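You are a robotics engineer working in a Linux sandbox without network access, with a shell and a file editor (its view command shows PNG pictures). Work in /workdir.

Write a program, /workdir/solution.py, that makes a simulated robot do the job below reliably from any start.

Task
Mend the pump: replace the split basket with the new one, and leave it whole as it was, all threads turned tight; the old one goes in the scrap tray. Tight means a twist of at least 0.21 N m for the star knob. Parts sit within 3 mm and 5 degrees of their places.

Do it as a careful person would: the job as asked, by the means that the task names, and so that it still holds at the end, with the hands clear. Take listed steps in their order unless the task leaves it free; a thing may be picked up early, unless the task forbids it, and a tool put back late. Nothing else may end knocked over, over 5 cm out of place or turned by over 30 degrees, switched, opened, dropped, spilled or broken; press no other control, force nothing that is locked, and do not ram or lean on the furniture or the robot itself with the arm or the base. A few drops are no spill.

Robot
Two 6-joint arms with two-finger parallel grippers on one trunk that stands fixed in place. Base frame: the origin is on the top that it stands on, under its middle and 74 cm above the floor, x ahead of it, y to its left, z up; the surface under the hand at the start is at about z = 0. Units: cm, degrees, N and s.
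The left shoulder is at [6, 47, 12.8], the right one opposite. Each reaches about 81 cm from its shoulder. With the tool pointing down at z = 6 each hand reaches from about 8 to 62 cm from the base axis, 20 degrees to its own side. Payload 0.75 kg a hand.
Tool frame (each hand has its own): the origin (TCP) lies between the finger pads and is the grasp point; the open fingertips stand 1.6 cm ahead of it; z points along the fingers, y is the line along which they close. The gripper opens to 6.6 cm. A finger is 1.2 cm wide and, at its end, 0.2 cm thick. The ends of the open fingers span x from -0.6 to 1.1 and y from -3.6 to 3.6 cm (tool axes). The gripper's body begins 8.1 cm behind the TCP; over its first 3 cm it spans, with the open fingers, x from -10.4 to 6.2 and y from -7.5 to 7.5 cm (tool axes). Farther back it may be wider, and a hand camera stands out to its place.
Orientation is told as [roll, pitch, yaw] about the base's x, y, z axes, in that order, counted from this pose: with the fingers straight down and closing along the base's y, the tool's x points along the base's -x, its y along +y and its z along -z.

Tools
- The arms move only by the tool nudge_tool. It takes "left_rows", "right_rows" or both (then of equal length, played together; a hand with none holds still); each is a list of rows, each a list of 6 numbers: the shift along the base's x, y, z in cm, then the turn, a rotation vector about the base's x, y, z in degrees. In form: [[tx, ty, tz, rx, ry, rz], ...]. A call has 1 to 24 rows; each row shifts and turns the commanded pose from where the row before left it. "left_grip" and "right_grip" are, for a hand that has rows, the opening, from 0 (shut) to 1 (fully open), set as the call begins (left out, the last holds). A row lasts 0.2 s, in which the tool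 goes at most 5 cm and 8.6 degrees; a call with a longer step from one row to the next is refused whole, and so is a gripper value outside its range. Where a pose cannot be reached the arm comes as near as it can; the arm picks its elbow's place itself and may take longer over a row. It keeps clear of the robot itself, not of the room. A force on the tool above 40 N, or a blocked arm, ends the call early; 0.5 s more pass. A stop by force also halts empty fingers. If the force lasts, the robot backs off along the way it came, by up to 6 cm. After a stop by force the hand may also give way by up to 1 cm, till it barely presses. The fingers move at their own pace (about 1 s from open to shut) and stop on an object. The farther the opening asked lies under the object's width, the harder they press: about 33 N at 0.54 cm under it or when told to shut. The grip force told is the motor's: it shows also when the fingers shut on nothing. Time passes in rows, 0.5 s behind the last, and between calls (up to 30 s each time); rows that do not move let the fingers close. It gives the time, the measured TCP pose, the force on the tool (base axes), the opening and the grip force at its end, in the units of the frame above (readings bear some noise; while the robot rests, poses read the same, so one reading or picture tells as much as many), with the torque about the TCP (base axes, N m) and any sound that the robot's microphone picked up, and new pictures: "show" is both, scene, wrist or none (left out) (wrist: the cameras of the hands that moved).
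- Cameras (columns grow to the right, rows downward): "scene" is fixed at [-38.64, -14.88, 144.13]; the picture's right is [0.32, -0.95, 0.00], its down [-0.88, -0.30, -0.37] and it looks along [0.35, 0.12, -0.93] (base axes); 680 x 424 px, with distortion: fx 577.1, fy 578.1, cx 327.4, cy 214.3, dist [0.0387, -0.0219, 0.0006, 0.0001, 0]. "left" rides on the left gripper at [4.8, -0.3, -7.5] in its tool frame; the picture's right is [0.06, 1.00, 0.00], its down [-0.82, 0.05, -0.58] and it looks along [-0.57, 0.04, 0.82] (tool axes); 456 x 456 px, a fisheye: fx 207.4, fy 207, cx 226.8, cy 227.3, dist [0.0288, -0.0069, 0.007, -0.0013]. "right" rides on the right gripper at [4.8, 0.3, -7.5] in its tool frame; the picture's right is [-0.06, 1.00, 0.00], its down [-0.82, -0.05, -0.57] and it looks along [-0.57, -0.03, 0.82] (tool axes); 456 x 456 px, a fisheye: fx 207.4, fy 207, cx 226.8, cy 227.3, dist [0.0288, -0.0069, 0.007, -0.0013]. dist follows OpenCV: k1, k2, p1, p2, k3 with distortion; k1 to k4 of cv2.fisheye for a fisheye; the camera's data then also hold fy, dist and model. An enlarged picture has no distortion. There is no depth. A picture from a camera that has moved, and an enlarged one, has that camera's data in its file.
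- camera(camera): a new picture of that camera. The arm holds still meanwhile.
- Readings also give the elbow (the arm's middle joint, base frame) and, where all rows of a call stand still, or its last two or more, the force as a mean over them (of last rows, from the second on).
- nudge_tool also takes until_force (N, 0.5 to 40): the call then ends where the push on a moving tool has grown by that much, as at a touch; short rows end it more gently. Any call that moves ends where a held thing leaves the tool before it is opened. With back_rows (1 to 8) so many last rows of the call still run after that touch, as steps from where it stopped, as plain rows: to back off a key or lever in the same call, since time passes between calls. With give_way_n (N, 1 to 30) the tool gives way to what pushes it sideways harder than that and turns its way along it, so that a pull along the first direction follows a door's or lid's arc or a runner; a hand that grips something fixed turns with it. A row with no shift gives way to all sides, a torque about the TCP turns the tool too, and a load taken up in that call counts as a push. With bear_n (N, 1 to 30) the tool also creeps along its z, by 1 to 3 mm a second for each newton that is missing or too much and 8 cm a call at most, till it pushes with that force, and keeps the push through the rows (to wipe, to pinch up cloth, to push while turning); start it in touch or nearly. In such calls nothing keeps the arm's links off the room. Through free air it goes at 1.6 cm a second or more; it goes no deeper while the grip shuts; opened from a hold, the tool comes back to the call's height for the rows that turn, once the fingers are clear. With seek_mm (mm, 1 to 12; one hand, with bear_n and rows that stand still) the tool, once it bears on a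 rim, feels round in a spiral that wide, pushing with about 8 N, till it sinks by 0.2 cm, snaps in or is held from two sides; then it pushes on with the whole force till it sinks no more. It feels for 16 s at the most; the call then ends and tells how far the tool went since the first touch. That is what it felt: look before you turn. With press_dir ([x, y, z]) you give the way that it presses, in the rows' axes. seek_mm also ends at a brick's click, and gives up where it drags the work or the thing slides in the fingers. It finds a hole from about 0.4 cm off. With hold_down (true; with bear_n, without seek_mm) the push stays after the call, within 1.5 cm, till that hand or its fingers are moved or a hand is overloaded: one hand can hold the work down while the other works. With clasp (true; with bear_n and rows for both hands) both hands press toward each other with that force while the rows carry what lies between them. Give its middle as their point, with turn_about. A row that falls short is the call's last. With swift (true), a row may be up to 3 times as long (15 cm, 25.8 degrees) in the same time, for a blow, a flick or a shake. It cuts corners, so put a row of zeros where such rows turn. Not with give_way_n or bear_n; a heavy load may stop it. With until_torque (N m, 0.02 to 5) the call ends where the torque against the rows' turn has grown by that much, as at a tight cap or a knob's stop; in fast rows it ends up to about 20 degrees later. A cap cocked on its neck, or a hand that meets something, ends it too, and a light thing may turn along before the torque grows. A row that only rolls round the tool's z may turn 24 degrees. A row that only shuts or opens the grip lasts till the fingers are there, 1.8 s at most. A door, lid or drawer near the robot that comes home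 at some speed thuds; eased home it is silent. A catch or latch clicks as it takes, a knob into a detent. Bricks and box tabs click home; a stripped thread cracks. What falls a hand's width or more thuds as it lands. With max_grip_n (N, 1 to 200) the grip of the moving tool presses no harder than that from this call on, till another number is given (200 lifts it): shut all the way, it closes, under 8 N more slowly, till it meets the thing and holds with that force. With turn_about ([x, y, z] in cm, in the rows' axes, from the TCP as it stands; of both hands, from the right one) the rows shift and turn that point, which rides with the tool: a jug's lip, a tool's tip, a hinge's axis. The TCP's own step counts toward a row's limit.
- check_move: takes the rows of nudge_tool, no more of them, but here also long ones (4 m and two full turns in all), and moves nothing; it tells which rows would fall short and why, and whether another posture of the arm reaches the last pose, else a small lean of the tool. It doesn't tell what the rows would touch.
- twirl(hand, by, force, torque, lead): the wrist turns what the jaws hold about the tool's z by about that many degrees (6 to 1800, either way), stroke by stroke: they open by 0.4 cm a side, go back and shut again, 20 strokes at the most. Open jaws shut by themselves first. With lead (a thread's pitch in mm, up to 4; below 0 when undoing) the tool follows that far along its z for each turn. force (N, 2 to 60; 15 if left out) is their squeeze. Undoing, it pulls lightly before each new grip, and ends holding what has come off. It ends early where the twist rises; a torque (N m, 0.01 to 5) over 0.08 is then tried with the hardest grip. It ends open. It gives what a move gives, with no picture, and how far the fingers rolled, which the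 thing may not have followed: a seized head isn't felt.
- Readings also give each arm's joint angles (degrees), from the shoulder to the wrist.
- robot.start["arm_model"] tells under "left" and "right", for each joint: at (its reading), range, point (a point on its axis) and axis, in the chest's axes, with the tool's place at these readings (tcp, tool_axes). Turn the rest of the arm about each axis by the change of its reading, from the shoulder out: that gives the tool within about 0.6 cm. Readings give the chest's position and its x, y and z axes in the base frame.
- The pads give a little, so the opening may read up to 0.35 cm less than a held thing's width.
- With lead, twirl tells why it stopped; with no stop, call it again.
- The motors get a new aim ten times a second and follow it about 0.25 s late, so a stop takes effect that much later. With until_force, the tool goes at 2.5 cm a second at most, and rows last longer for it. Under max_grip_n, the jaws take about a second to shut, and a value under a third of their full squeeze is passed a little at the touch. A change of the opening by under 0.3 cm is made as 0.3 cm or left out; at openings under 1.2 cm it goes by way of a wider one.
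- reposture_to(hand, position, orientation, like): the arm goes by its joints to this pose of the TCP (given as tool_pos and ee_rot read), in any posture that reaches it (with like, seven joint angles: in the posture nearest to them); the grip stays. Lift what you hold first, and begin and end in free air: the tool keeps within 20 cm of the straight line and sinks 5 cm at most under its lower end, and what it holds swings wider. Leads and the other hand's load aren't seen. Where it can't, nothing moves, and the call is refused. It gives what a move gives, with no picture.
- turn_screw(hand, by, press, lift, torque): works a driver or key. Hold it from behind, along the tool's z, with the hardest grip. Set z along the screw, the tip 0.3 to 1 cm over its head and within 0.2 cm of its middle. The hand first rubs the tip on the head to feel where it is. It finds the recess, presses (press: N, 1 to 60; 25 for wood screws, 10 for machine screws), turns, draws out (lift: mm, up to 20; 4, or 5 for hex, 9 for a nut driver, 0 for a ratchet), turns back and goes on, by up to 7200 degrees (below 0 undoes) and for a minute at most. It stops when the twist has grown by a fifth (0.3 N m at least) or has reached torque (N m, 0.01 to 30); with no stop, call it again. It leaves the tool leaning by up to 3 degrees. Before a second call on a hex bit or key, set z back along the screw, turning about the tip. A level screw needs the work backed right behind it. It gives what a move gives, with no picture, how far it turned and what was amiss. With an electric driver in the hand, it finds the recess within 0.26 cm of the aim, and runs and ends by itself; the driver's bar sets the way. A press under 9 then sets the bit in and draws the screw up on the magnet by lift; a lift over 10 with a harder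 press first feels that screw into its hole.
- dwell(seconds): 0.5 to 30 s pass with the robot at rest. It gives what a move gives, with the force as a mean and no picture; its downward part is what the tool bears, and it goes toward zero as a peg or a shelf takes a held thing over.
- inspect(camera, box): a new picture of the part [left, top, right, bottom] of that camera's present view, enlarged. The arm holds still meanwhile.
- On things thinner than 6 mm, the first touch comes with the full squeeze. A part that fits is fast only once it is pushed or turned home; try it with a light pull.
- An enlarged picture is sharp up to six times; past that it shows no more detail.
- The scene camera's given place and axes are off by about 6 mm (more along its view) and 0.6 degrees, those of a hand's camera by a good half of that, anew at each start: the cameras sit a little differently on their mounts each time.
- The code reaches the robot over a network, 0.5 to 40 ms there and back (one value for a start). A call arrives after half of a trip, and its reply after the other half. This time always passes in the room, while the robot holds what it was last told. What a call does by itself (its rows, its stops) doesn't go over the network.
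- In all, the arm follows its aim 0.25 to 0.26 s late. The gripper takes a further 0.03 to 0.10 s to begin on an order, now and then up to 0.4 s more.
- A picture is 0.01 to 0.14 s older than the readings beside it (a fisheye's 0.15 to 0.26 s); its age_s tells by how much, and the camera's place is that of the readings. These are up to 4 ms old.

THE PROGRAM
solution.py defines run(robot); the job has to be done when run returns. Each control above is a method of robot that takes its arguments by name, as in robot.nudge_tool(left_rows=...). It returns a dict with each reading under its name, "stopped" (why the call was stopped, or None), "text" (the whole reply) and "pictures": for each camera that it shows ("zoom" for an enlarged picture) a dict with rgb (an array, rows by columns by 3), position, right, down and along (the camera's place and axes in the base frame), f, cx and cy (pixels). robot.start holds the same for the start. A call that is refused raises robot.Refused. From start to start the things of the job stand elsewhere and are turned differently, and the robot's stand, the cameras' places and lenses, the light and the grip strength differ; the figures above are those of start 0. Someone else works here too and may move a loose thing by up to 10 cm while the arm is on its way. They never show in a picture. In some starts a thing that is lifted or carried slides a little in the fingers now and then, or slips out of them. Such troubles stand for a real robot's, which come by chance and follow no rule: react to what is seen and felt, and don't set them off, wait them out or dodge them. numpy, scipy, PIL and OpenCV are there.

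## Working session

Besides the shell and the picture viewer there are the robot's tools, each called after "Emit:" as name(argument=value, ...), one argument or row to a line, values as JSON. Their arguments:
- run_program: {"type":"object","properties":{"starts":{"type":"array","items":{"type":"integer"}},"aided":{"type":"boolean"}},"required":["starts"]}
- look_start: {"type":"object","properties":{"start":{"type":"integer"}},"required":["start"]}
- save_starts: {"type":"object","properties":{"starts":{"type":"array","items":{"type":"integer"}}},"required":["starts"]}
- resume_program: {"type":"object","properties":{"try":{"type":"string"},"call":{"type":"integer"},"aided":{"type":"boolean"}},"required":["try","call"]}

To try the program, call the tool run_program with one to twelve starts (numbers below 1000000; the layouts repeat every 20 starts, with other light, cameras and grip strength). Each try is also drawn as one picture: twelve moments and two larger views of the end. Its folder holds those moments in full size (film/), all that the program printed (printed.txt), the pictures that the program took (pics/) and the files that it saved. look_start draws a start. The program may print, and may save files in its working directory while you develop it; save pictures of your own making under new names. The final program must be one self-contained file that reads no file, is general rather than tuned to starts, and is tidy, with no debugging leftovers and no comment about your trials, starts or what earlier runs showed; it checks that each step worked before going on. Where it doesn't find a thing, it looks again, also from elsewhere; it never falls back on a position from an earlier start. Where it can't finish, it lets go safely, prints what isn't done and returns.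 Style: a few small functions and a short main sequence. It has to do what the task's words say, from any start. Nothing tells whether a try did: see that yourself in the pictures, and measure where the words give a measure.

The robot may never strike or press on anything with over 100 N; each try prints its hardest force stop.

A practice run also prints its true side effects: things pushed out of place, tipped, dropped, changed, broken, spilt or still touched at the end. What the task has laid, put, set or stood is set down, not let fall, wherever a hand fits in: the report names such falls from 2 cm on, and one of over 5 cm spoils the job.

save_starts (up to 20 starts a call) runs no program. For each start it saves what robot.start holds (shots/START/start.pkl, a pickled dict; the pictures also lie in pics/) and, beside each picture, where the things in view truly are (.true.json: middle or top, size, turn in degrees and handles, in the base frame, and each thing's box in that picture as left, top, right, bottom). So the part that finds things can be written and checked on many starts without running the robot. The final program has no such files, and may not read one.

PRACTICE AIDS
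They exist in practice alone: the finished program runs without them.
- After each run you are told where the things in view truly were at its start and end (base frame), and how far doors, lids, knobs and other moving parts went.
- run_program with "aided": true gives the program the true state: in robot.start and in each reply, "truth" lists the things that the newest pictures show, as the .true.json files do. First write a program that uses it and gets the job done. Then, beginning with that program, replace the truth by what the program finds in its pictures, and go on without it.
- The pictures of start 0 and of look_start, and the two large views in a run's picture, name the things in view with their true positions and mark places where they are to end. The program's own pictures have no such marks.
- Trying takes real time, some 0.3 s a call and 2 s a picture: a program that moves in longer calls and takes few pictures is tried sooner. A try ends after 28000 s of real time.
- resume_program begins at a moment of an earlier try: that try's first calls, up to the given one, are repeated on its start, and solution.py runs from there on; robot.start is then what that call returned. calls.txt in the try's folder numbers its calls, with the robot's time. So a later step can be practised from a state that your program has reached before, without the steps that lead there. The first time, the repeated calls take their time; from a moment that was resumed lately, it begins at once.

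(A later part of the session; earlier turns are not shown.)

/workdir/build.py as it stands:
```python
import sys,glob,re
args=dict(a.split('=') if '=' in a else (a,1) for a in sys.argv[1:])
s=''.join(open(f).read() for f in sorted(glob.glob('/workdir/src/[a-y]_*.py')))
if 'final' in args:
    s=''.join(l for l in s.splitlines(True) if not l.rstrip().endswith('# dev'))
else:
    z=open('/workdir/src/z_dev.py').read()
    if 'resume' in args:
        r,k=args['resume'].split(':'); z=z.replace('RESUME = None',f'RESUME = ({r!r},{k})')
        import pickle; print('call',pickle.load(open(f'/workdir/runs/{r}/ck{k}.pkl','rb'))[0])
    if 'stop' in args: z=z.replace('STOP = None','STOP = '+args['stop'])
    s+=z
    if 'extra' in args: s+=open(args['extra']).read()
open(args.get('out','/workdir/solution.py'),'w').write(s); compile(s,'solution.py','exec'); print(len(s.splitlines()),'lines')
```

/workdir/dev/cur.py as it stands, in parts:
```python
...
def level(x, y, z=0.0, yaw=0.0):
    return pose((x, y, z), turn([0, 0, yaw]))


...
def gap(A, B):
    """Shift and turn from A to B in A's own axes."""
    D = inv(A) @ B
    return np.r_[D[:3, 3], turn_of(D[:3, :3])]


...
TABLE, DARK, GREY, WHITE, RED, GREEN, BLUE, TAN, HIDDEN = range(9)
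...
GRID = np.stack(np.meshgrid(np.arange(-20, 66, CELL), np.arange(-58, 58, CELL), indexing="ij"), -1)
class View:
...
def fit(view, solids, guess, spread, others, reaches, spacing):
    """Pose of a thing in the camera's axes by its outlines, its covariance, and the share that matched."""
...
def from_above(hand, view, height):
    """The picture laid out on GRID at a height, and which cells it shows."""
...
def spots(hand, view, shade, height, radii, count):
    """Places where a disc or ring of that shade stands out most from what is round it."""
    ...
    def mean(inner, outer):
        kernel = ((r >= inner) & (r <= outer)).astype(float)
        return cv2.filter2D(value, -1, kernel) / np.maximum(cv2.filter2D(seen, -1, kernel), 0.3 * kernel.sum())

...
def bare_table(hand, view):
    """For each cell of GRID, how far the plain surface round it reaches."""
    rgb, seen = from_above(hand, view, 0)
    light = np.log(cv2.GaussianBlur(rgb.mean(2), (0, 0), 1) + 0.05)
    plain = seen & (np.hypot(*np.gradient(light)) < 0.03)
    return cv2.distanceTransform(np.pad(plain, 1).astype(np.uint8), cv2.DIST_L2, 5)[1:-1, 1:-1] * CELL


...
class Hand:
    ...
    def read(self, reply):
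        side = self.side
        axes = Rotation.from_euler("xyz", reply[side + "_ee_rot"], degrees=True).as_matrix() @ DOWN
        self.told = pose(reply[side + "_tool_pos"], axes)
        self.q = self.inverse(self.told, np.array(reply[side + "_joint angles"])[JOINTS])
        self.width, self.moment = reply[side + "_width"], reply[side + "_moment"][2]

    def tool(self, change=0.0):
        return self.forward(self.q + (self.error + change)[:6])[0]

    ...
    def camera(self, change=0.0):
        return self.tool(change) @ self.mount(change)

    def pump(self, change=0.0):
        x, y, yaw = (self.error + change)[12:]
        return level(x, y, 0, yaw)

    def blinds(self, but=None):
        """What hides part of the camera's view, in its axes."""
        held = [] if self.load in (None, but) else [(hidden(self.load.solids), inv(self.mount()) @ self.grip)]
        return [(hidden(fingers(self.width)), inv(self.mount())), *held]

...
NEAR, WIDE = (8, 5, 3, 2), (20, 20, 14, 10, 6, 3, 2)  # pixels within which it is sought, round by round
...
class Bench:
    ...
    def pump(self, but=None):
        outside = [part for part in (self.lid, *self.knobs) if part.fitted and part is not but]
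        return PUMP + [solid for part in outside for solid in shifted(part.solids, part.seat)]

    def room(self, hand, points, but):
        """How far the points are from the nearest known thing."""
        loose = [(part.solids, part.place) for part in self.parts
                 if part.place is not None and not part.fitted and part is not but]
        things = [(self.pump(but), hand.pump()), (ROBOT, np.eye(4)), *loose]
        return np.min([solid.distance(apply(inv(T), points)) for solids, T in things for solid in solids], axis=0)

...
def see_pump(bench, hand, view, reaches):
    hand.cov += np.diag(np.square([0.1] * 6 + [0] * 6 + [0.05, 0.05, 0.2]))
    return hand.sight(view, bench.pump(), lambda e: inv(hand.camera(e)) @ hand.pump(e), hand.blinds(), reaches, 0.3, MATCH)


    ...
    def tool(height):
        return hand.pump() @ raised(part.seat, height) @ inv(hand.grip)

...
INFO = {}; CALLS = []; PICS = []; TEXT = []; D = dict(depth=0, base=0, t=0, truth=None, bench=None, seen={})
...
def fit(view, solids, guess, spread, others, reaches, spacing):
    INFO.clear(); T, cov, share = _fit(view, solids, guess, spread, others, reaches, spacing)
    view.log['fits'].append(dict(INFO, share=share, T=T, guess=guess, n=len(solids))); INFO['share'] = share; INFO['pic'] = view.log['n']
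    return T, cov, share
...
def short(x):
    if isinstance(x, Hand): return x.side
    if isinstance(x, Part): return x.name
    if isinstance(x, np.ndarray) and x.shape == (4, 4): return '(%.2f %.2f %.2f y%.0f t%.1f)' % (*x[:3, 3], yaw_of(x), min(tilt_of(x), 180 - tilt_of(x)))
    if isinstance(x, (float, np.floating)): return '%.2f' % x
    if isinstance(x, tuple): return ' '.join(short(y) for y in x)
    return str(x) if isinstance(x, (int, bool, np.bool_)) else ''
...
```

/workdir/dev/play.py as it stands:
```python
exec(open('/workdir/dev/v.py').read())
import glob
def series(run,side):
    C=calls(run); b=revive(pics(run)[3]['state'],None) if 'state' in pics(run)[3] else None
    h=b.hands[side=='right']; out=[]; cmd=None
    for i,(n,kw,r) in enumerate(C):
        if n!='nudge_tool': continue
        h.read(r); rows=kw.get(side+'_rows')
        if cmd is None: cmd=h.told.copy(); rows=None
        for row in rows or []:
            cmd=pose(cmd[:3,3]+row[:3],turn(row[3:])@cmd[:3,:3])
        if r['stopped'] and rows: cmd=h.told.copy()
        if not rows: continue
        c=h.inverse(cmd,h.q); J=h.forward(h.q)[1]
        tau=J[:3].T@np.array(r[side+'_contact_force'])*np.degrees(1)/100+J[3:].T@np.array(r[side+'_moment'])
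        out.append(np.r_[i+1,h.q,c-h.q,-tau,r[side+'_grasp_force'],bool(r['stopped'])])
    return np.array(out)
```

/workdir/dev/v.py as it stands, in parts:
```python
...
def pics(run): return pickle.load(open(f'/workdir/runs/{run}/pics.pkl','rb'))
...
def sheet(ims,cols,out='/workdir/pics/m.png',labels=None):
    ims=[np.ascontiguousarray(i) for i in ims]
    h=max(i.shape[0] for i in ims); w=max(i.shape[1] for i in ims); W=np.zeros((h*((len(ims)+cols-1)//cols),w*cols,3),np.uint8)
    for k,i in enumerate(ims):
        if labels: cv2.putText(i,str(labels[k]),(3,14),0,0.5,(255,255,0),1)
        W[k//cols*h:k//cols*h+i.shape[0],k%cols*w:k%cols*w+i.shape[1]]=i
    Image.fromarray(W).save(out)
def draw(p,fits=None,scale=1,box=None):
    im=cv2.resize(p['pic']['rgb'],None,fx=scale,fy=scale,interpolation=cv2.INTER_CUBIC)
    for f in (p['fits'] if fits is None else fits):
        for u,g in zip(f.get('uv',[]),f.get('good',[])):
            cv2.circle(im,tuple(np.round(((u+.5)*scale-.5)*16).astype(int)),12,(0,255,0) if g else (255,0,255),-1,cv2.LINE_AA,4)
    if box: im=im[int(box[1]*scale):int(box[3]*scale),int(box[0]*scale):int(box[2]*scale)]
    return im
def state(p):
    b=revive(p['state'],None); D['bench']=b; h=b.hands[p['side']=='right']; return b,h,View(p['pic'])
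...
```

```bash
cd /workdir; cut -c6-170 runs/024_start7/log.txt | sed 's/  */ /g'
```

```text
 0.0 === STEP 0 test
 8.0 j1 c [0. 0.35 0. 0. ] q [ 0.02 -0.07 0.1 -0.35] lag [-0.02 0.42 -0.1 0.35] F [0.8, 1.2, 2.9]
 9.1 j1 c [0. 0.7 0. 0. ] q [ 0.04 -0.01 0.2 -0.51] lag [-0.04 0.71 -0.2 0.51] F [0.2, 1.0, 3.4]
 10.2 j1 c [0. 1.05 0. 0. ] q [-0.01 0.88 0.24 -0.19] lag [ 0.01 0.17 -0.24 0.19] F [-2.1, -8.9, -3.8]
 11.4 j1 c [0. 1.4 0. 0. ] q [-0.04 1.23 0.37 -0.26] lag [ 0.04 0.17 -0.37 0.26] F [-3.2, -10.3, -5.3]
 12.5 j1 c [0. 1.75 0. 0. ] q [-0.01 1.68 0.27 -0.32] lag [ 0.01 0.07 -0.27 0.32] F [-3.0, -10.2, -4.8]
 13.6 j1 c [0. 2.1 0. 0. ] q [-0.03 1.86 0.24 -0.36] lag [ 0.03 0.24 -0.24 0.36] F [-1.1, -6.0, -1.9]
 14.7 j1 c [0. 2.45 0. 0. ] q [-0.02 2.02 0.24 -0.32] lag [ 0.02 0.43 -0.24 0.32] F [-0.3, -4.3, 0.0]
 15.8 j1 c [0. 2.1 0. 0. ] q [-0.06 1.99 0.29 -0.31] lag [ 0.06 0.11 -0.29 0.31] F [0.5, 0.6, 0.7]
 16.9 j1 c [0. 1.75 0. 0. ] q [-0.06 2. 0.25 -0.19] lag [ 0.06 -0.25 -0.25 0.19] F [-0.9, -2.2, -2.1]
 18.1 j1 c [0. 1.4 0. 0. ] q [-0.03 2. 0.23 -0.27] lag [ 0.03 -0.6 -0.23 0.27] F [2.6, 8.2, 1.5]
 19.2 j1 c [0. 1.05 0. 0. ] q [-0.05 1.82 0.3 -0.36] lag [ 0.05 -0.77 -0.3 0.36] F [2.4, 11.5, 2.5]
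 20.3 j1 c [0. 0.7 0. 0. ] q [-0.02 1.44 0.32 -0.33] lag [ 0.02 -0.74 -0.32 0.33] F [3.1, 12.1, 2.2]
 21.4 j1 c [0. 0.35 0. 0. ] q [-0.05 1.26 0.26 -0.19] lag [ 0.05 -0.91 -0.26 0.19] F [2.2, 7.7, 0.4]
 22.5 j1 c [0. 0. 0. 0.] q [ 0.01 0.94 0.24 -0.14] lag [-0.01 -0.94 -0.24 0.14] F [1.6, 7.0, 0.7]
 23.6 j1 c [ 0. -0.35 0. 0. ] q [-0.07 0.87 0.21 -0.02] lag [ 0.07 -1.22 -0.21 0.02] F [0.6, 1.6, -3.5]
 24.7 j1 c [ 0. -0.7 0. 0. ] q [-0.02 0.38 0.07 -0.02] lag [ 0.02 -1.08 -0.07 0.02] F [1.2, 5.4, -1.3]
 25.9 j1 c [ 0. -1.05 0. 0. ] q [-0.04 0.24 0.06 0.14] lag [ 0.04 -1.29 -0.06 -0.14] F [-0.5, 2.7, -4.2]
 27.0 j1 c [ 0. -1.4 0. 0. ] q [-0.04 -0.41 0.03 -0.01] lag [ 0.04 -0.99 -0.03 0.01] F [1.2, 4.9, -1.6]
 28.1 j1 c [ 0. -1.75 0. 0. ] q [-0.08 -0.42 -0.14 0.29] lag [ 0.08 -1.33 0.14 -0.29] F [0.9, 1.5, -3.7]
 29.2 j1 c [ 0. -2.1 0. 0. ] q [-0.03 -1.11 -0.06 -0.15] lag [ 0.03 -0.99 0.06 0.15] F [2.5, 9.5, 3.2]
 30.3 j1 c [ 0. -2.45 0. 0. ] q [-0.06 -1.46 -0.19 0.02] lag [ 0.06 -0.99 0.19 -0.02] F [2.6, 7.8, 2.1]
 31.4 j1 c [ 0. -2.1 0. 0. ] q [-0.06 -1.53 -0.03 -0.39] lag [ 0.06 -0.57 0.03 0.39] F [2.7, 9.7, 3.5]
 32.5 j1 c [ 0. -1.75 0. 0. ] q [-0.07 -1.53 -0.02 -0.27] lag [ 0.07 -0.22 0.02 0.27] F [0.7, 6.4, 2.8]
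 33.6 j1 c [ 0. -1.4 0. 0. ] q [-0.06 -1.55 0.04 -0.36] lag [ 0.06 0.15 -0.04 0.36] F [1.0, 4.2, 2.5]
 34.8 j1 c [ 0. -1.05 0. 0. ] q [-0.03 -1.49 0.14 -0.42] lag [ 0.03 0.44 -0.14 0.42] F [-1.5, -2.6, 0.8]
 35.9 j1 c [ 0. -0.7 0. 0. ] q [-0.07 -1.15 0.18 -0.52] lag [ 0.07 0.45 -0.18 0.52] F [-1.1, -3.1, 0.0]
 37.0 j1 c [ 0. -0.35 0. 0. ] q [-0.03 -0.62 0.09 -0.39] lag [ 0.03 0.27 -0.09 0.39] F [-1.0, -4.8, -1.7]
 38.1 j1 c [0. 0. 0. 0.] q [-0.07 -0.19 0.22 -0.32] lag [ 0.07 0.19 -0.22 0.32] F [-1.7, -7.7, -4.7]
 39.2 j2 c [0. 0. 0.35 0. ] q [-0.05 -0.18 0.23 -0.25] lag [0.05 0.18 0.12 0.25] F [-0.1, 0.1, 0.3]
 40.3 j2 c [0. 0. 0.7 0. ] q [-0.08 -0.14 1.02 -0.57] lag [ 0.08 0.14 -0.32 0.57] F [-0.5, 2.0, 0.6]
 41.4 j2 c [0. 0. 1.05 0. ] q [-0.05 -0.08 0.92 -0.11] lag [0.05 0.08 0.13 0.11] F [-1.7, -2.4, -1.6]
 42.6 j2 c [0. 0. 1.4 0. ] q [-0.09 -0.07 1.13 -0.13] lag [0.09 0.07 0.27 0.13] F [1.1, 2.5, 3.6]
 43.7 j2 c [0. 0. 1.75 0. ] q [-0.11 -0.11 1.55 -0.3 ] lag [0.11 0.11 0.2 0.3 ] F [1.1, 2.5, 2.7]
 44.8 j2 c [0. 0. 2.1 0. ] q [-0.07 -0.1 2.08 -0.43] lag [0.07 0.1 0.02 0.43] F [0.0, 0.6, 2.5]
 45.9 j2 c [0. 0. 2.45 0. ] q [-0.11 -0.12 2.58 -0.6 ] lag [ 0.11 0.12 -0.13 0.6 ] F [-1.3, -0.1, 0.3]
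 47.0 j2 c [0. 0. 2.1 0. ] q [-0.11 -0.05 2.44 -0.11] lag [ 0.11 0.05 -0.34 0.11] F [-2.1, -8.9, -3.9]
 48.1 j2 c [0. 0. 1.75 0. ] q [-0.1 -0.07 2.11 -0.1 ] lag [ 0.1 0.07 -0.36 0.1 ] F [-1.5, -6.4, -2.4]
 49.2 j2 c [0. 0. 1.4 0. ] q [-0.12 -0.09 2. -0.46] lag [ 0.12 0.09 -0.6 0.46] F [-0.4, -2.9, -1.6]
 50.4 j2 c [0. 0. 1.05 0. ] q [-0.07 -0.06 1.69 -0.3 ] lag [ 0.07 0.06 -0.64 0.3 ] F [-2.0, -8.7, -4.7]
 51.5 j2 c [0. 0. 0.7 0. ] q [-0.08 -0.08 1.44 -0.51] lag [ 0.08 0.08 -0.74 0.51] F [-1.7, -3.7, -1.8]
 52.6 j2 c [0. 0. 0.35 0. ] q [-0.11 -0.07 0.73 -0.2 ] lag [ 0.11 0.07 -0.38 0.2 ] F [-2.1, -9.1, -4.4]
 53.7 j2 c [0. 0. 0. 0.] q [-0.07 -0.05 0.72 -0.35] lag [ 0.07 0.05 -0.72 0.35] F [-0.8, -2.9, -2.2]
 54.8 j2 c [ 0. 0. -0.35 0. ] q [-0.08 -0.08 0.38 -0.48] lag [ 0.08 0.08 -0.73 0.48] F [0.3, -0.4, -0.4]
 55.9 j2 c [ 0. 0. -0.7 0. ] q [-0.09 -0.05 -0.54 0.01] lag [ 0.09 0.05 -0.16 -0.01] F [-2.5, -9.9, -4.7]
 57.0 j2 c [ 0. 0. -1.05 0. ] q [-0.1 0.03 -0.81 -0.02] lag [ 0.1 -0.03 -0.24 0.02] F [-1.3, -8.6, -4.5]
 58.1 j2 c [ 0. 0. -1.4 0. ] q [-0.1 -0.02 -1.12 -0.09] lag [ 0.1 0.02 -0.28 0.09] F [-0.8, -6.6, -2.5]
 59.3 j2 c [ 0. 0. -1.75 0. ] q [-0.06 0. -1.18 -0.57] lag [ 0.06 -0. -0.57 0.57] F [0.9, -1.0, 0.0]
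 60.4 j2 c [ 0. 0. -2.1 0. ] q [-0.07 -0.02 -1.95 -0.07] lag [ 0.07 0.02 -0.15 0.07] F [-2.2, -10.3, -5.7]
 61.5 j2 c [ 0. 0. -2.45 0. ] q [-0.07 0.03 -2.18 -0.13] lag [ 0.07 -0.03 -0.27 0.13] F [-0.6, -7.2, -2.9]
 62.6 j2 c [ 0. 0. -2.1 0. ] q [-0.06 0.02 -2.2 -0.19] lag [ 0.06 -0.02 0.1 0.19] F [-1.8, -2.5, -1.1]
 63.7 j2 c [ 0. 0. -1.75 0. ] q [-0.06 0.01 -2.15 -0.24] lag [ 0.06 -0.01 0.4 0.24] F [0.6, 2.1, 3.3]
 64.8 j2 c [ 0. 0. -1.4 0. ] q [-0.07 0.06 -1.72 -0.4 ] lag [ 0.07 -0.06 0.32 0.4 ] F [0.6, 0.5, 1.4]
 66.0 j2 c [ 0. 0. -1.05 0. ] q [-0.09 0.05 -1.25 -0.23] lag [ 0.09 -0.05 0.2 0.23] F [-0.6, -3.8, -0.9]
 67.1 j2 c [ 0. 0. -0.7 0. ] q [-0.1 -0.03 -0.99 -0.31] lag [0.1 0.03 0.29 0.31] F [0.3, 2.4, 3.7]
 68.2 j2 c [ 0. 0. -0.35 0. ] q [-0.08 0.04 -0.5 -0.36] lag [ 0.08 -0.04 0.15 0.36] F [0.9, 1.4, 1.7]
 69.3 j2 c [0. 0. 0. 0.] q [-0.05 0.08 -0.23 -0.16] lag [ 0.05 -0.08 0.23 0.16] F [1.7, 4.2, 2.7]
 70.4 fast1 c [0. 2. 0. 0.] q [-0.1 1.77 -0.1 -0.21] lag [0.1 0.23 0.1 0.21] F [-0.5, -3.0, 0.6]
 71.5 fast1 c [0. 0. 0. 0.] q [-0.02 0.82 0.14 -0.31] lag [ 0.02 -0.82 -0.14 0.31] F [2.7, 11.0, 2.7]
 72.6 fast1 c [0. 2. 0. 0.] q [-0.1 1.32 0.43 -0.38] lag [ 0.1 0.68 -0.43 0.38] F [-0.2, -2.3, 1.1]
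 73.8 fast1 c [0. 0. 0. 0.] q [-0.07 0.96 0.33 -0.03] lag [ 0.07 -0.96 -0.33 0.03] F [2.5, 6.4, -1.9]
 74.9 fast1 c [0. 4. 0. 0.] q [-0.06 2.92 1.14 -0.85] lag [ 0.06 1.08 -1.14 0.85] F [-0.1, -1.9, 1.5]
 76.0 fast1 c [0. 0. 0. 0.] q [-0.05 0.67 1.11 -0.52] lag [ 0.05 -0.67 -1.11 0.52] F [0.5, 2.8, -2.6]
 78.1 slow1 c [0. 2. 0. 0.] q [-0.06 1.57 0.47 -0.47] lag [ 0.06 0.43 -0.47 0.47] F [-1.2, -4.8, -1.1]
 80.2 slow1 c [0. 0. 0. 0.] q [-0.07 0.8 0. -0.17] lag [ 0.07 -0.8 -0. 0.17] F [2.2, 9.6, 2.2]
 82.3 slow1 c [0. 2. 0. 0.] q [-0.04 1.57 0.15 -0.39] lag [ 0.04 0.43 -0.15 0.39] F [-1.2, -1.6, 0.9]
 84.4 slow1 c [0. 0. 0. 0.] q [-0.08 1.03 -0.02 -0.48] lag [ 0.08 -1.03 0.02 0.48] F [3.3, 13.1, 4.1]
 86.5 slow1 c [0. 4. 0. 0.] q [-0.02 3.66 0.11 -0.27] lag [ 0.02 0.34 -0.11 0.27] F [-2.3, -7.0, -2.2]
 88.7 slow1 c [0. 0. 0. 0.] q [-0.06 0.94 0.02 -0.41] lag [ 0.06 -0.94 -0.02 0.41] F [3.0, 10.8, 1.8]
 89.8 fast2 c [0. 0. 2. 0.] q [-0.07 1.06 1.31 -0.09] lag [ 0.07 -1.06 0.69 0.09] F [2.0, 9.4, 3.3]
 90.9 fast2 c [0. 0. 0. 0.] q [-0.05 0.95 -0.17 0.27] lag [ 0.05 -0.95 0.17 -0.27] F [-0.8, -2.2, -3.8]
 92.0 fast2 c [0. 0. 2. 0.] q [-0.12 0.99 1.65 -0.14] lag [ 0.12 -0.99 0.35 0.14] F [-0.2, 3.0, -1.5]
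 93.1 fast2 c [0. 0. 0. 0.] q [-0.09 0.95 0.29 -0.17] lag [ 0.09 -0.95 -0.29 0.17] F [-0.9, 0.0, -3.9]
 94.2 fast2 c [0. 0. 4. 0.] q [-0.06 0.95 3.76 -0.27] lag [ 0.06 -0.95 0.24 0.27] F [2.6, 11.5, 2.8]
 95.3 fast2 c [0. 0. 0. 0.] q [-0.08 0.86 -0.18 0.12] lag [ 0.08 -0.86 0.18 -0.12] F [-1.4, -2.7, -4.1]
 97.5 slow2 c [0. 0. 2. 0.] q [-0.07 0.7 1.86 -0.4 ] lag [ 0.07 -0.7 0.14 0.4 ] F [2.2, 7.9, 1.9]
 99.6 slow2 c [0. 0. 0. 0.] q [-0.13 0.7 0.08 0.18] lag [ 0.13 -0.7 -0.08 -0.18] F [-0.9, -2.4, -2.8]
101.7 slow2 c [0. 0. 2. 0.] q [-0.12 0.68 2.18 -0.6 ] lag [ 0.12 -0.68 -0.18 0.6 ] F [3.3, 11.1, 3.1]
103.8 slow2 c [0. 0. 0. 0.] q [-0.1 0.59 0.63 -0.26] lag [ 0.1 -0.59 -0.63 0.26] F [0.7, 2.0, -0.8]
105.9 slow2 c [0. 0. 4. 0.] q [-0.1 0.53 3.99 -0.5 ] lag [ 0.1 -0.53 0.01 0.5 ] F [2.5, 8.5, 2.8]
108.0 slow2 c [0. 0. 0. 0.] q [-0.11 0.46 0.84 -0.24] lag [ 0.11 -0.46 -0.84 0.24] F [-0.7, -1.9, -3.4]
109.3 vert c [ 0. 1.2 -8. 7.2] q [-0.09 0.73 -7.47 7.05] lag [ 0.09 0.47 -0.53 0.15] F [-2.1, -11.1, -6.5]
110.7 vert c [0. 0. 0. 0.] q [-0.12 0.71 0.32 -0.5 ] lag [ 0.12 -0.71 -0.32 0.5 ] F [1.8, 12.4, 4.5]
112.0 vert c [ 0. 1.2 -8. 7.2] q [-0.1 0.76 -6.4 6.24] lag [ 0.1 0.44 -1.6 0.96] F [-1.6, -5.6, -5.4]
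113.3 vert c [0. 0. 0. 0.] q [-0.05 0.71 0.16 -0.16] lag [ 0.05 -0.71 -0.16 0.16] F [2.6, 11.7, 4.6]
116.6 vslow c [ 0. 1.2 -8. 7.2] q [-0.06 0.87 -7.32 6.44] lag [ 0.06 0.33 -0.68 0.76] F [-1.5, -10.9, -5.6]
119.9 vslow c [0. 0. 0. 0.] q [-0.08 0.86 -0.44 0.09] lag [ 0.08 -0.86 0.44 -0.09] F [1.6, 10.5, 3.7]
123.2 vslow c [ 0. 1.2 -8. 7.2] q [-0.07 0.91 -7.35 6.54] lag [ 0.07 0.29 -0.65 0.66] F [-2.1, -8.4, -4.9]
126.5 vslow c [0. 0. 0. 0.] q [-0.09 0.86 -0.25 -0.1 ] lag [ 0.09 -0.86 0.25 0.1 ] F [2.2, 10.9, 3.6]
127.3 wait0 c [0. 0. 2. 0.] q [-0.12 0.88 1.4 -0.12] lag [ 0.12 -0.88 0.6 0.12] F [2.8, 8.8, 3.6]
128.0 wait c [0. 0. 2. 0.] q [-0.1 0.9 1.46 -0.09] lag [ 0.1 -0.9 0.54 0.09] F [3.1, 9.2, 3.9]
128.7 wait c [0. 0. 2. 0.] q [-0.1 0.87 1.49 -0.11] lag [ 0.1 -0.87 0.51 0.11] F [2.3, 9.0, 3.0]
129.5 wait0 c [0. 0. 0. 0.] q [-0.1 0.89 -0.11 0.18] lag [ 0.1 -0.89 0.11 -0.18] F [-0.4, -3.2, -4.1]
130.2 wait c [0. 0. 0. 0.] q [-0.12 0.82 -0.02 0.05] lag [ 0.12 -0.82 0.02 -0.05] F [0.3, 1.5, -1.8]
130.9 wait c [0. 0. 0. 0.] q [-0.12 0.84 -0.1 0.1 ] lag [ 0.12 -0.84 0.1 -0.1 ] F [0.4, 0.3, -2.1]
131.6 wait0 c [0. 0. 2. 0.] q [-0.07 0.77 1.92 -0.16] lag [ 0.07 -0.77 0.08 0.16] F [3.8, 12.1, 2.3]
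132.4 wait c [0. 0. 2. 0.] q [-0.07 0.7 2.02 -0.2 ] lag [ 0.07 -0.7 -0.02 0.2 ] F [4.4, 12.0, 3.4]
133.1 wait c [0. 0. 2. 0.] q [-0.05 0.7 2.03 -0.2 ] lag [ 0.05 -0.7 -0.03 0.2 ] F [3.3, 11.5, 2.8]
133.8 wait0 c [0. 0. 0. 0.] q [-0.08 0.71 0.41 0.11] lag [ 0.08 -0.71 -0.41 -0.11] F [-0.3, -3.3, -2.9]
134.5 wait c [0. 0. 0. 0.] q [-0.11 0.7 0.35 0.09] lag [ 0.11 -0.7 -0.35 -0.09] F [0.8, 2.5, -1.4]
135.2 wait c [0. 0. 0. 0.] q [-0.08 0.61 0.46 -0.06] lag [ 0.08 -0.61 -0.46 0.06] F [-0.2, 1.7, -1.0]
135.2 fingers []
135.2 errors [0. 0. 0. 0. 0. 0. 0. 0. 0. 0. 0. 0. 0. 0. 0.] [0. 0. 0. 0. 0. 0. 0. 0. 0. 0. 0. 0. 0. 0. 0.]
```

```bash
cd /workdir; cat runs/023_start2/log.txt | cut -c1-200; python3 - <<'E'
exec(open('/workdir/dev/v.py').read())
P=pics('023_start2'); print([(p['n'],p.get('side'),['%.2f'%f['share'] for f in p['fits']]) for p in P])
sheet([draw(p,[max(p['fits'],key=lambda f:f['share'])] if p['fits'] else []) for p in P[-6:]],3)
import pickle; s=pickle.load(open('/workdir/shots/0/start.pkl','rb')); print(s['arm_model']['left']['range'])
E
```

```text
   0   0.0 === STEP 0 find the things
   2   2.1 calibrate left
   2   2.1   find_pump left
   5   4.7     see_pump -> True q0.90 pic0 tool (3.40 19.60 32.82 y-0 t1.7)
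   8  10.1   see_pump -> True q0.86 pic1 tool (2.00 14.26 29.56 y-0 t1.1)
  11  13.8   see_pump -> True q0.91 pic2 tool (-0.18 6.66 24.36 y0 t0.2)
  14  18.4   see_pump -> True q0.91 pic3 tool (0.34 6.72 24.31 y50 t0.4)
  17  24.8   see_pump -> True q0.88 pic4 tool (0.17 6.61 24.33 y-70 t0.1)
  19  29.3 calibrate right
  19  29.3   find_pump right
  39  66.1     FAILED find_pump the right hand cannot find the pump
  39  66.1   FAILED calibrate the right hand cannot find the pump
[(0, 'left', ['0.90', '0.67', '0.19', '0.10', '0.90']), (1, 'left', ['0.86']), (2, 'left', ['0.91']), (3, 'left', ['0.91']), (4, 'left', ['0.88', '1.00']), (5, 'right', []), (6, 'right', ['0.07', '0.09', '0.09', '0.11']), (7, 'right', []), (8, 'right', []), (9, 'right', ['0.02', '0.05']), (10, 'right', ['0.12', '0.08'])]
[[-175.0, 175.0], [-104.0, 70.0], [0.0, 0.0], [2.0, 178.0], [-175.0, 175.0], [-105.0, 126.0], [-175.0, 175.0]]
```

View /workdir/pics/m.png

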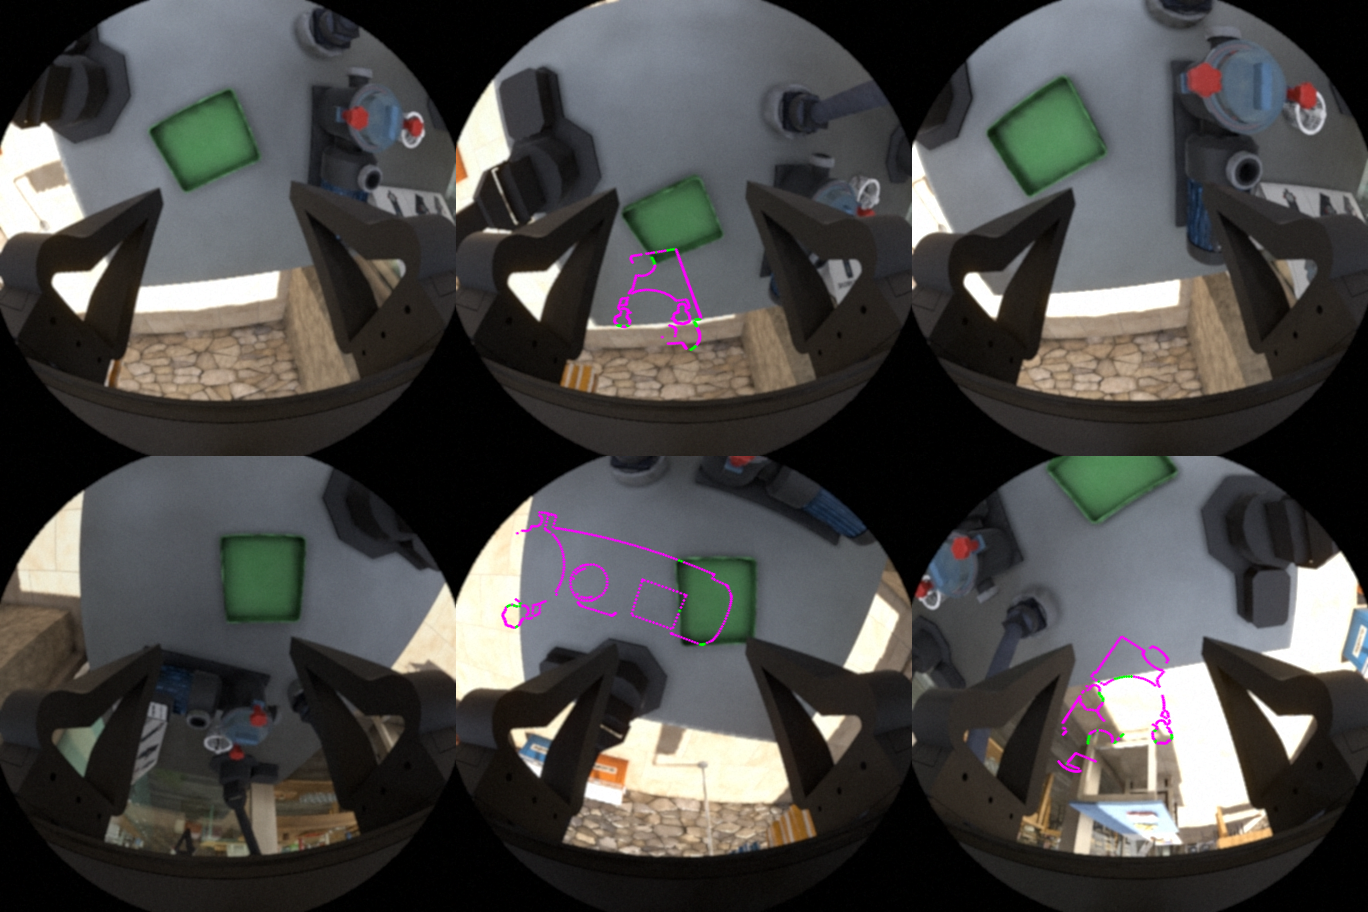

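```bash
cd /workdir; python3 - <<'E'
exec(open('/workdir/dev/v.py').read())
P=pics('023_start2')
for n in (5,7):
    b,h,v=state(P[n]); S=spots(h,v,RED,16.8,(0,1.6),4); print(S, h.tool()[:3,3],h.camera()[:3,3])
    a,c=sorted(S[:2],key=lambda s:-s[1]); eye=inv(h.camera())
    guess = level(*(a + c) / 2, 0, np.degrees(np.arctan2(c[0] - a[0], a[1] - c[1])))
    for sp in ((1,1,1,3,3,5),(2,2,2,5,5,5)):
        T,cov,share=fit(v,b.pump(),eye@guess,sp,h.blinds(),WIDE,.5); print(share,gap(guess,inv(eye)@T))
    h.error[12:]=(16,4,0); h.cov[12:,12:]=np.diag([2,2,3])**2
    print(see_pump(b,h,v,WIDE),INFO['share'],h.error)
import glob
for r in sorted(glob.glob('/workdir/runs/023*/log.txt')):
    print([l[18:].strip() for l in open(r) if ' errors ' in l])
E
```

```text
[array([16.8, -8.4]), array([16.4,  2.4]), array([ 20., -56.]), array([ 21.2, -48.8])] [ 20.03 -24.07  32.99] [ 15.18 -23.8   40.45]
0.7196969696969697 [ 0.2   1.88 -2.71 -5.09 -0.21 -0.68]
0.8075471698113208 [ 0.32  2.05 -3.22 -5.61 -0.38 -0.74]
False 0.13333333333333333 [ 0.  0.  0.  0.  0.  0.  0.  0.  0.  0.  0.  0. 16.  4.  0.]
[array([17.2, -6. ]), array([16.8,  4.8]), array([42. , -5.6]), array([ 23.2, -41.2])] [ 23.81 -11.96  27.89] [ 19.01 -11.71  35.38]
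0.8592375366568915 [-0.    0.19 -2.16 -5.67 -0.55 -0.31]
0.8709677419354839 [ 0.01  0.19 -2.21 -5.77 -0.64 -0.34]
False 0.13348946135831383 [ 0.  0.  0.  0.  0.  0.  0.  0.  0.  0.  0.  0. 16.  4.  0.]
['[ 0.04  0.11 -0.08 -0.22  0.69  1.92 -0.31 -0.17 -0.27  0.07 -0.03 -0.09 15.78 -0.97  0.  ] [ 0.02  0.63 -0.33  0.45  2.87 -5.52  0.15 -0.29 -0.52 -0.02  0.23  0.57 15.02 -0.78  0.58]']
['[ 0.07  0.77 -0.79 -3.74  2.66 -0.52  0.22 -0.25 -0.21 -0.07  0.06 -0.04 26.21  4.42  0.66] [ 0.    0.08 -0.03  4.91  1.19 -0.64  0.31 -0.12 -0.03  0.05  0.26 -0.02 24.18  5.05  2.06]']
['[ 0.02  0.75 -0.71  2.12  1.94  1.54  0.34 -0.22 -0.27 -0.1   0.09 -0.18 20.11 -1.57 -1.19] [ 0.07  0.21 -0.57  2.59 -0.48  1.82 -0.21 -0.12 -0.78  0.14  0.11  0.2  20.6  -0.37  1.1 ]']
[]
['[ 0.    0.17 -0.7   1.96 -1.23 -0.16  0.09  0.38  0.28  0.17  0.25  0.01 25.98  3.5  -0.83] [ 0.05  0.41 -0.31 -2.75  0.86 -2.03  0.6  -0.37 -0.16  0.12  0.13 -0.01 26.53  3.52 -0.64]']
['[-0.02  0.52 -0.53  0.77  0.95  0.44  0.41 -0.3   0.45 -0.21  0.38  0.01 25.57  3.6  -0.56] [ 0.04  0.4  -0.34 -2.79  1.58  1.1   0.08  0.11 -0.12 -0.06 -0.1  -0.02 26.06  3.54 -0.29]']
['[ 0.22  0.05 -0.25  1.83 -2.09  6.28  0.2   0.06  0.78 -0.13  0.03 -0.02 25.97 -6.42 -1.1 ] [ 0.06  0.48 -0.21 -2.47  0.8   0.16 -0.12  0.12  0.28 -0.3  -0.01 -0.   26.26 -6.45 -0.01]']
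['[ 0.05  0.24 -0.43 -1.03  1.97  0.58  0.    0.31  0.53 -0.24  0.02 -0.25 20.63 -0.98  0.09] [ 0.02 -0.11 -0.28  1.99  0.22 -2.07 -0.12  0.34 -0.13 -0.07 -0.09 -0.25 20.4  -0.64  0.64]']
['[ 0.03  0.58 -1.2   2.48  2.71 -6.08  0.28 -0.3  -0.36  0.25  0.07 -0.17 14.68  3.19 -1.3 ] [-0.01  0.43 -0.22 -3.57 -0.3   0.62 -0.05  0.13  0.31  0.01 -0.13 -0.05 17.04  3.54 -0.6 ]']
['[ 0.06  0.61 -0.67 -1.28 -1.06 -0.98 -0.1  -0.2   0.43 -0.16  0.16 -0.03 21.8  -5.9  -0.17] [ 0.02  0.14 -0.62  3.53  1.29 -3.33  0.21  0.28 -0.49 -0.14  0.07 -0.02 20.01 -5.29  1.48]']
```

```bash
cd /workdir; sed -n 262,272p runs/023_start5/log.txt | cut -c1-200; python3 - <<'E'
exec(open('/workdir/dev/v.py').read())
P=pics('023_start5'); ims=[]
bare=0
for p in P[-6:]:
    b,h,v=state(p); rgb,seen=from_above(h,v,0); B=bare_table(h,v); bare=np.maximum(bare,B)
    im=(rgb*255*seen[...,None]).astype(np.uint8); im[B>9]=(0,255,0); ims.append(cv2.resize(im[::-1,::-1],None,fx=1.5,fy=1.5))
sheet(ims,3)
cells=GRID.reshape(-1,2); room=b.room(h,np.c_[cells,np.ones(len(cells))],b.lid)-8.07
sp=np.minimum(bare.ravel()-8.07,room-2); print(cells[sp.argmax()],sp.max(),[ (p.name,short(p.place)) for p in b.parts if p.place is not None])
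m=cells[:,1]<-5; print(cells[m][sp[m].argmax()],sp[m].max())
E
```

```text
 295 349.6     sink -> 0.28 e [ 0.    0.13  0.3   0.51 -0.33 -0.29] F [-2.2, -1.9, -1.0]
 295 349.6        TRUE star knob [10.0, -23.9, 1.8] foot 0.0 yaw 59.0 tilt 1
 296 350.5     let_go ->  
 296 350.5        TRUE star knob [10.0, -23.8, 1.8] foot 0.0 yaw 59.0 tilt 0
 297 351.4     shift -> 4.72 
 298 352.1     measure right right star knob -> (10.10 -23.73 -0.06 y89 t0.6) 0.83 pic22 d [ 0.1  -0.08 -0.06  0.09 -0.03 -1.  ]
 298 352.1 === STEP 3 take off the lid
 298 352.1 free_place right lid
 319 389.3   FAILED free_place there is no room for the lid
[ 52.  -28.4] 5.6713972091674805 [('left star knob', '(10.19 24.99 0.06 y-90 t0.0)'), ('right star knob', '(10.10 -23.73 -0.06 y89 t0.0)'), ('new basket', '(9.79 12.06 0.22 y-5 t0.0)'), ('scrap tray', '(30.82 -38.75 -0.08 y-74 t0.0)')]
[ 52.  -28.4] 5.6713972091674805
```

View /workdir/pics/m.png

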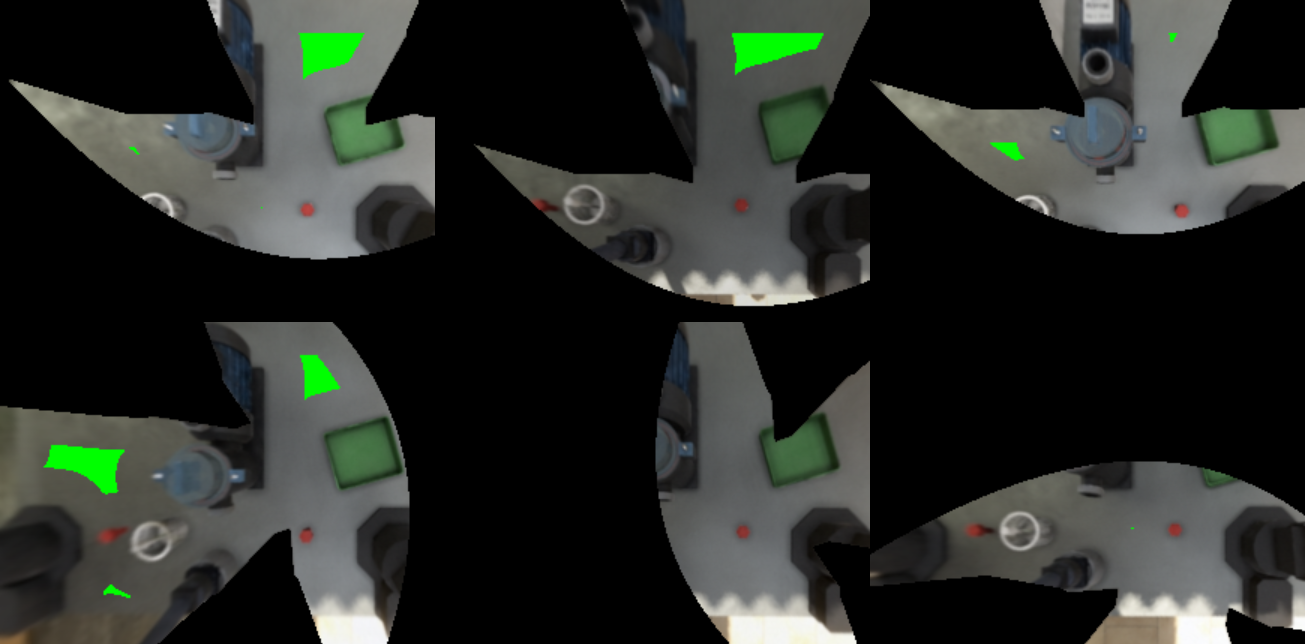

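```bash
cd /workdir; python3 - <<'E'
exec(open('/workdir/dev/play.py').read())
allr={j:[] for j in range(6)}; alls={j:[] for j in range(6)}
for s in (0,3,4,5,6,7,8,10,11):
  for side in ('left','right'):
    S=series(f'023_start{s}',side); dq=np.diff(S[:,1:7],axis=0); dl=np.diff(S[:,7:13],axis=0); dc=dq+dl
    free=(S[1:,19]<5)&(S[:-1,19]<5)&(S[1:,20]==0)
    line=[]
    for j in range(6):
        rev=[];same=[]; lastdir=0
        for k in range(len(dq)):
            if free[k] and abs(dc[k,[0,1,2,4]]).max()<4 and abs(dq[k,j])>0.15 and lastdir:
                (rev if np.sign(dq[k,j])!=lastdir else same).append(dl[k,j]*np.sign(dq[k,j]))
            if not free[k]: lastdir=0
            elif abs(dq[k,j])>0.15: lastdir=np.sign(dq[k,j])
            elif abs(dc[k,j])>0.1: lastdir=0
        allr[j]+=rev; alls[j]+=same; line.append('%.2f(%d)'%(np.median(rev)/2 if rev else 0,len(rev)))
    print(s,side,*line)
for j in range(6): print(j,'reverse: mean %.2f sd %.2f n %d; same: mean %.2f sd %.2f n %d'%(np.mean(allr[j]),np.std(allr[j]),len(allr[j]),np.mean(alls[j]),np.std(alls[j]),len(alls[j])))
E
```

```text
0 left 0.12(3) 0.33(7) 0.35(24) 0.03(13) 0.06(22) 0.29(12)
0 right 0.29(8) 0.45(8) 0.42(18) 0.07(23) 0.03(22) 0.29(10)
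3 left 0.21(10) 0.33(16) 0.31(45) 0.07(21) 0.00(35) 0.35(26)
3 right 0.16(10) 0.72(3) 0.30(21) 0.06(33) -0.01(32) 0.27(20)
4 left 0.21(22) 0.56(20) 0.37(44) 0.06(40) 0.02(32) 0.25(30)
4 right 0.33(5) 0.48(9) 0.41(18) 0.07(31) -0.00(39) 0.34(16)
5 left 0.25(2) 0.55(4) 0.29(20) 0.08(9) -0.00(23) 0.29(8)
5 right 0.28(5) 0.34(5) 0.43(17) 0.06(23) 0.06(18) 0.36(9)
6 left 0.18(3) 0.48(6) 0.24(32) 0.08(28) -0.05(30) 0.29(19)
6 right 0.26(8) 0.44(5) 0.36(30) 0.07(31) 0.05(37) 0.27(20)
7 left 0.24(10) 0.27(12) 0.46(16) 0.07(24) 0.03(24) 0.33(17)
7 right 0.32(5) 0.52(4) 0.34(26) 0.05(22) 0.02(27) 0.27(15)
8 left 0.15(6) 0.34(6) 0.29(38) 0.09(38) 0.01(47) 0.24(18)
8 right 0.26(7) 0.43(5) 0.47(20) 0.06(34) 0.06(28) 0.29(19)
10 left 0.18(5) 0.28(5) 0.30(28) 0.05(31) 0.03(32) 0.35(13)
10 right 0.24(4) 0.45(9) 0.45(34) 0.08(37) 0.03(36) 0.27(32)
11 left 0.19(14) 0.37(14) 0.35(27) 0.07(26) 0.06(35) 0.28(20)
11 right 0.24(10) 0.41(9) 0.38(33) 0.04(35) 0.03(40) 0.34(18)
0 reverse: mean 0.44 sd 0.27 n 137; same: mean -0.09 sd 0.25 n 132
1 reverse: mean 0.80 sd 0.44 n 147; same: mean -0.14 sd 0.27 n 218
2 reverse: mean 0.69 sd 0.35 n 491; same: mean -0.18 sd 0.43 n 370
3 reverse: mean 0.12 sd 0.19 n 499; same: mean -0.15 sd 0.42 n 165
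4 reverse: mean 0.05 sd 0.27 n 559; same: mean -0.18 sd 0.33 n 378
5 reverse: mean 0.57 sd 0.24 n 322; same: mean -0.32 sd 0.23 n 501
```

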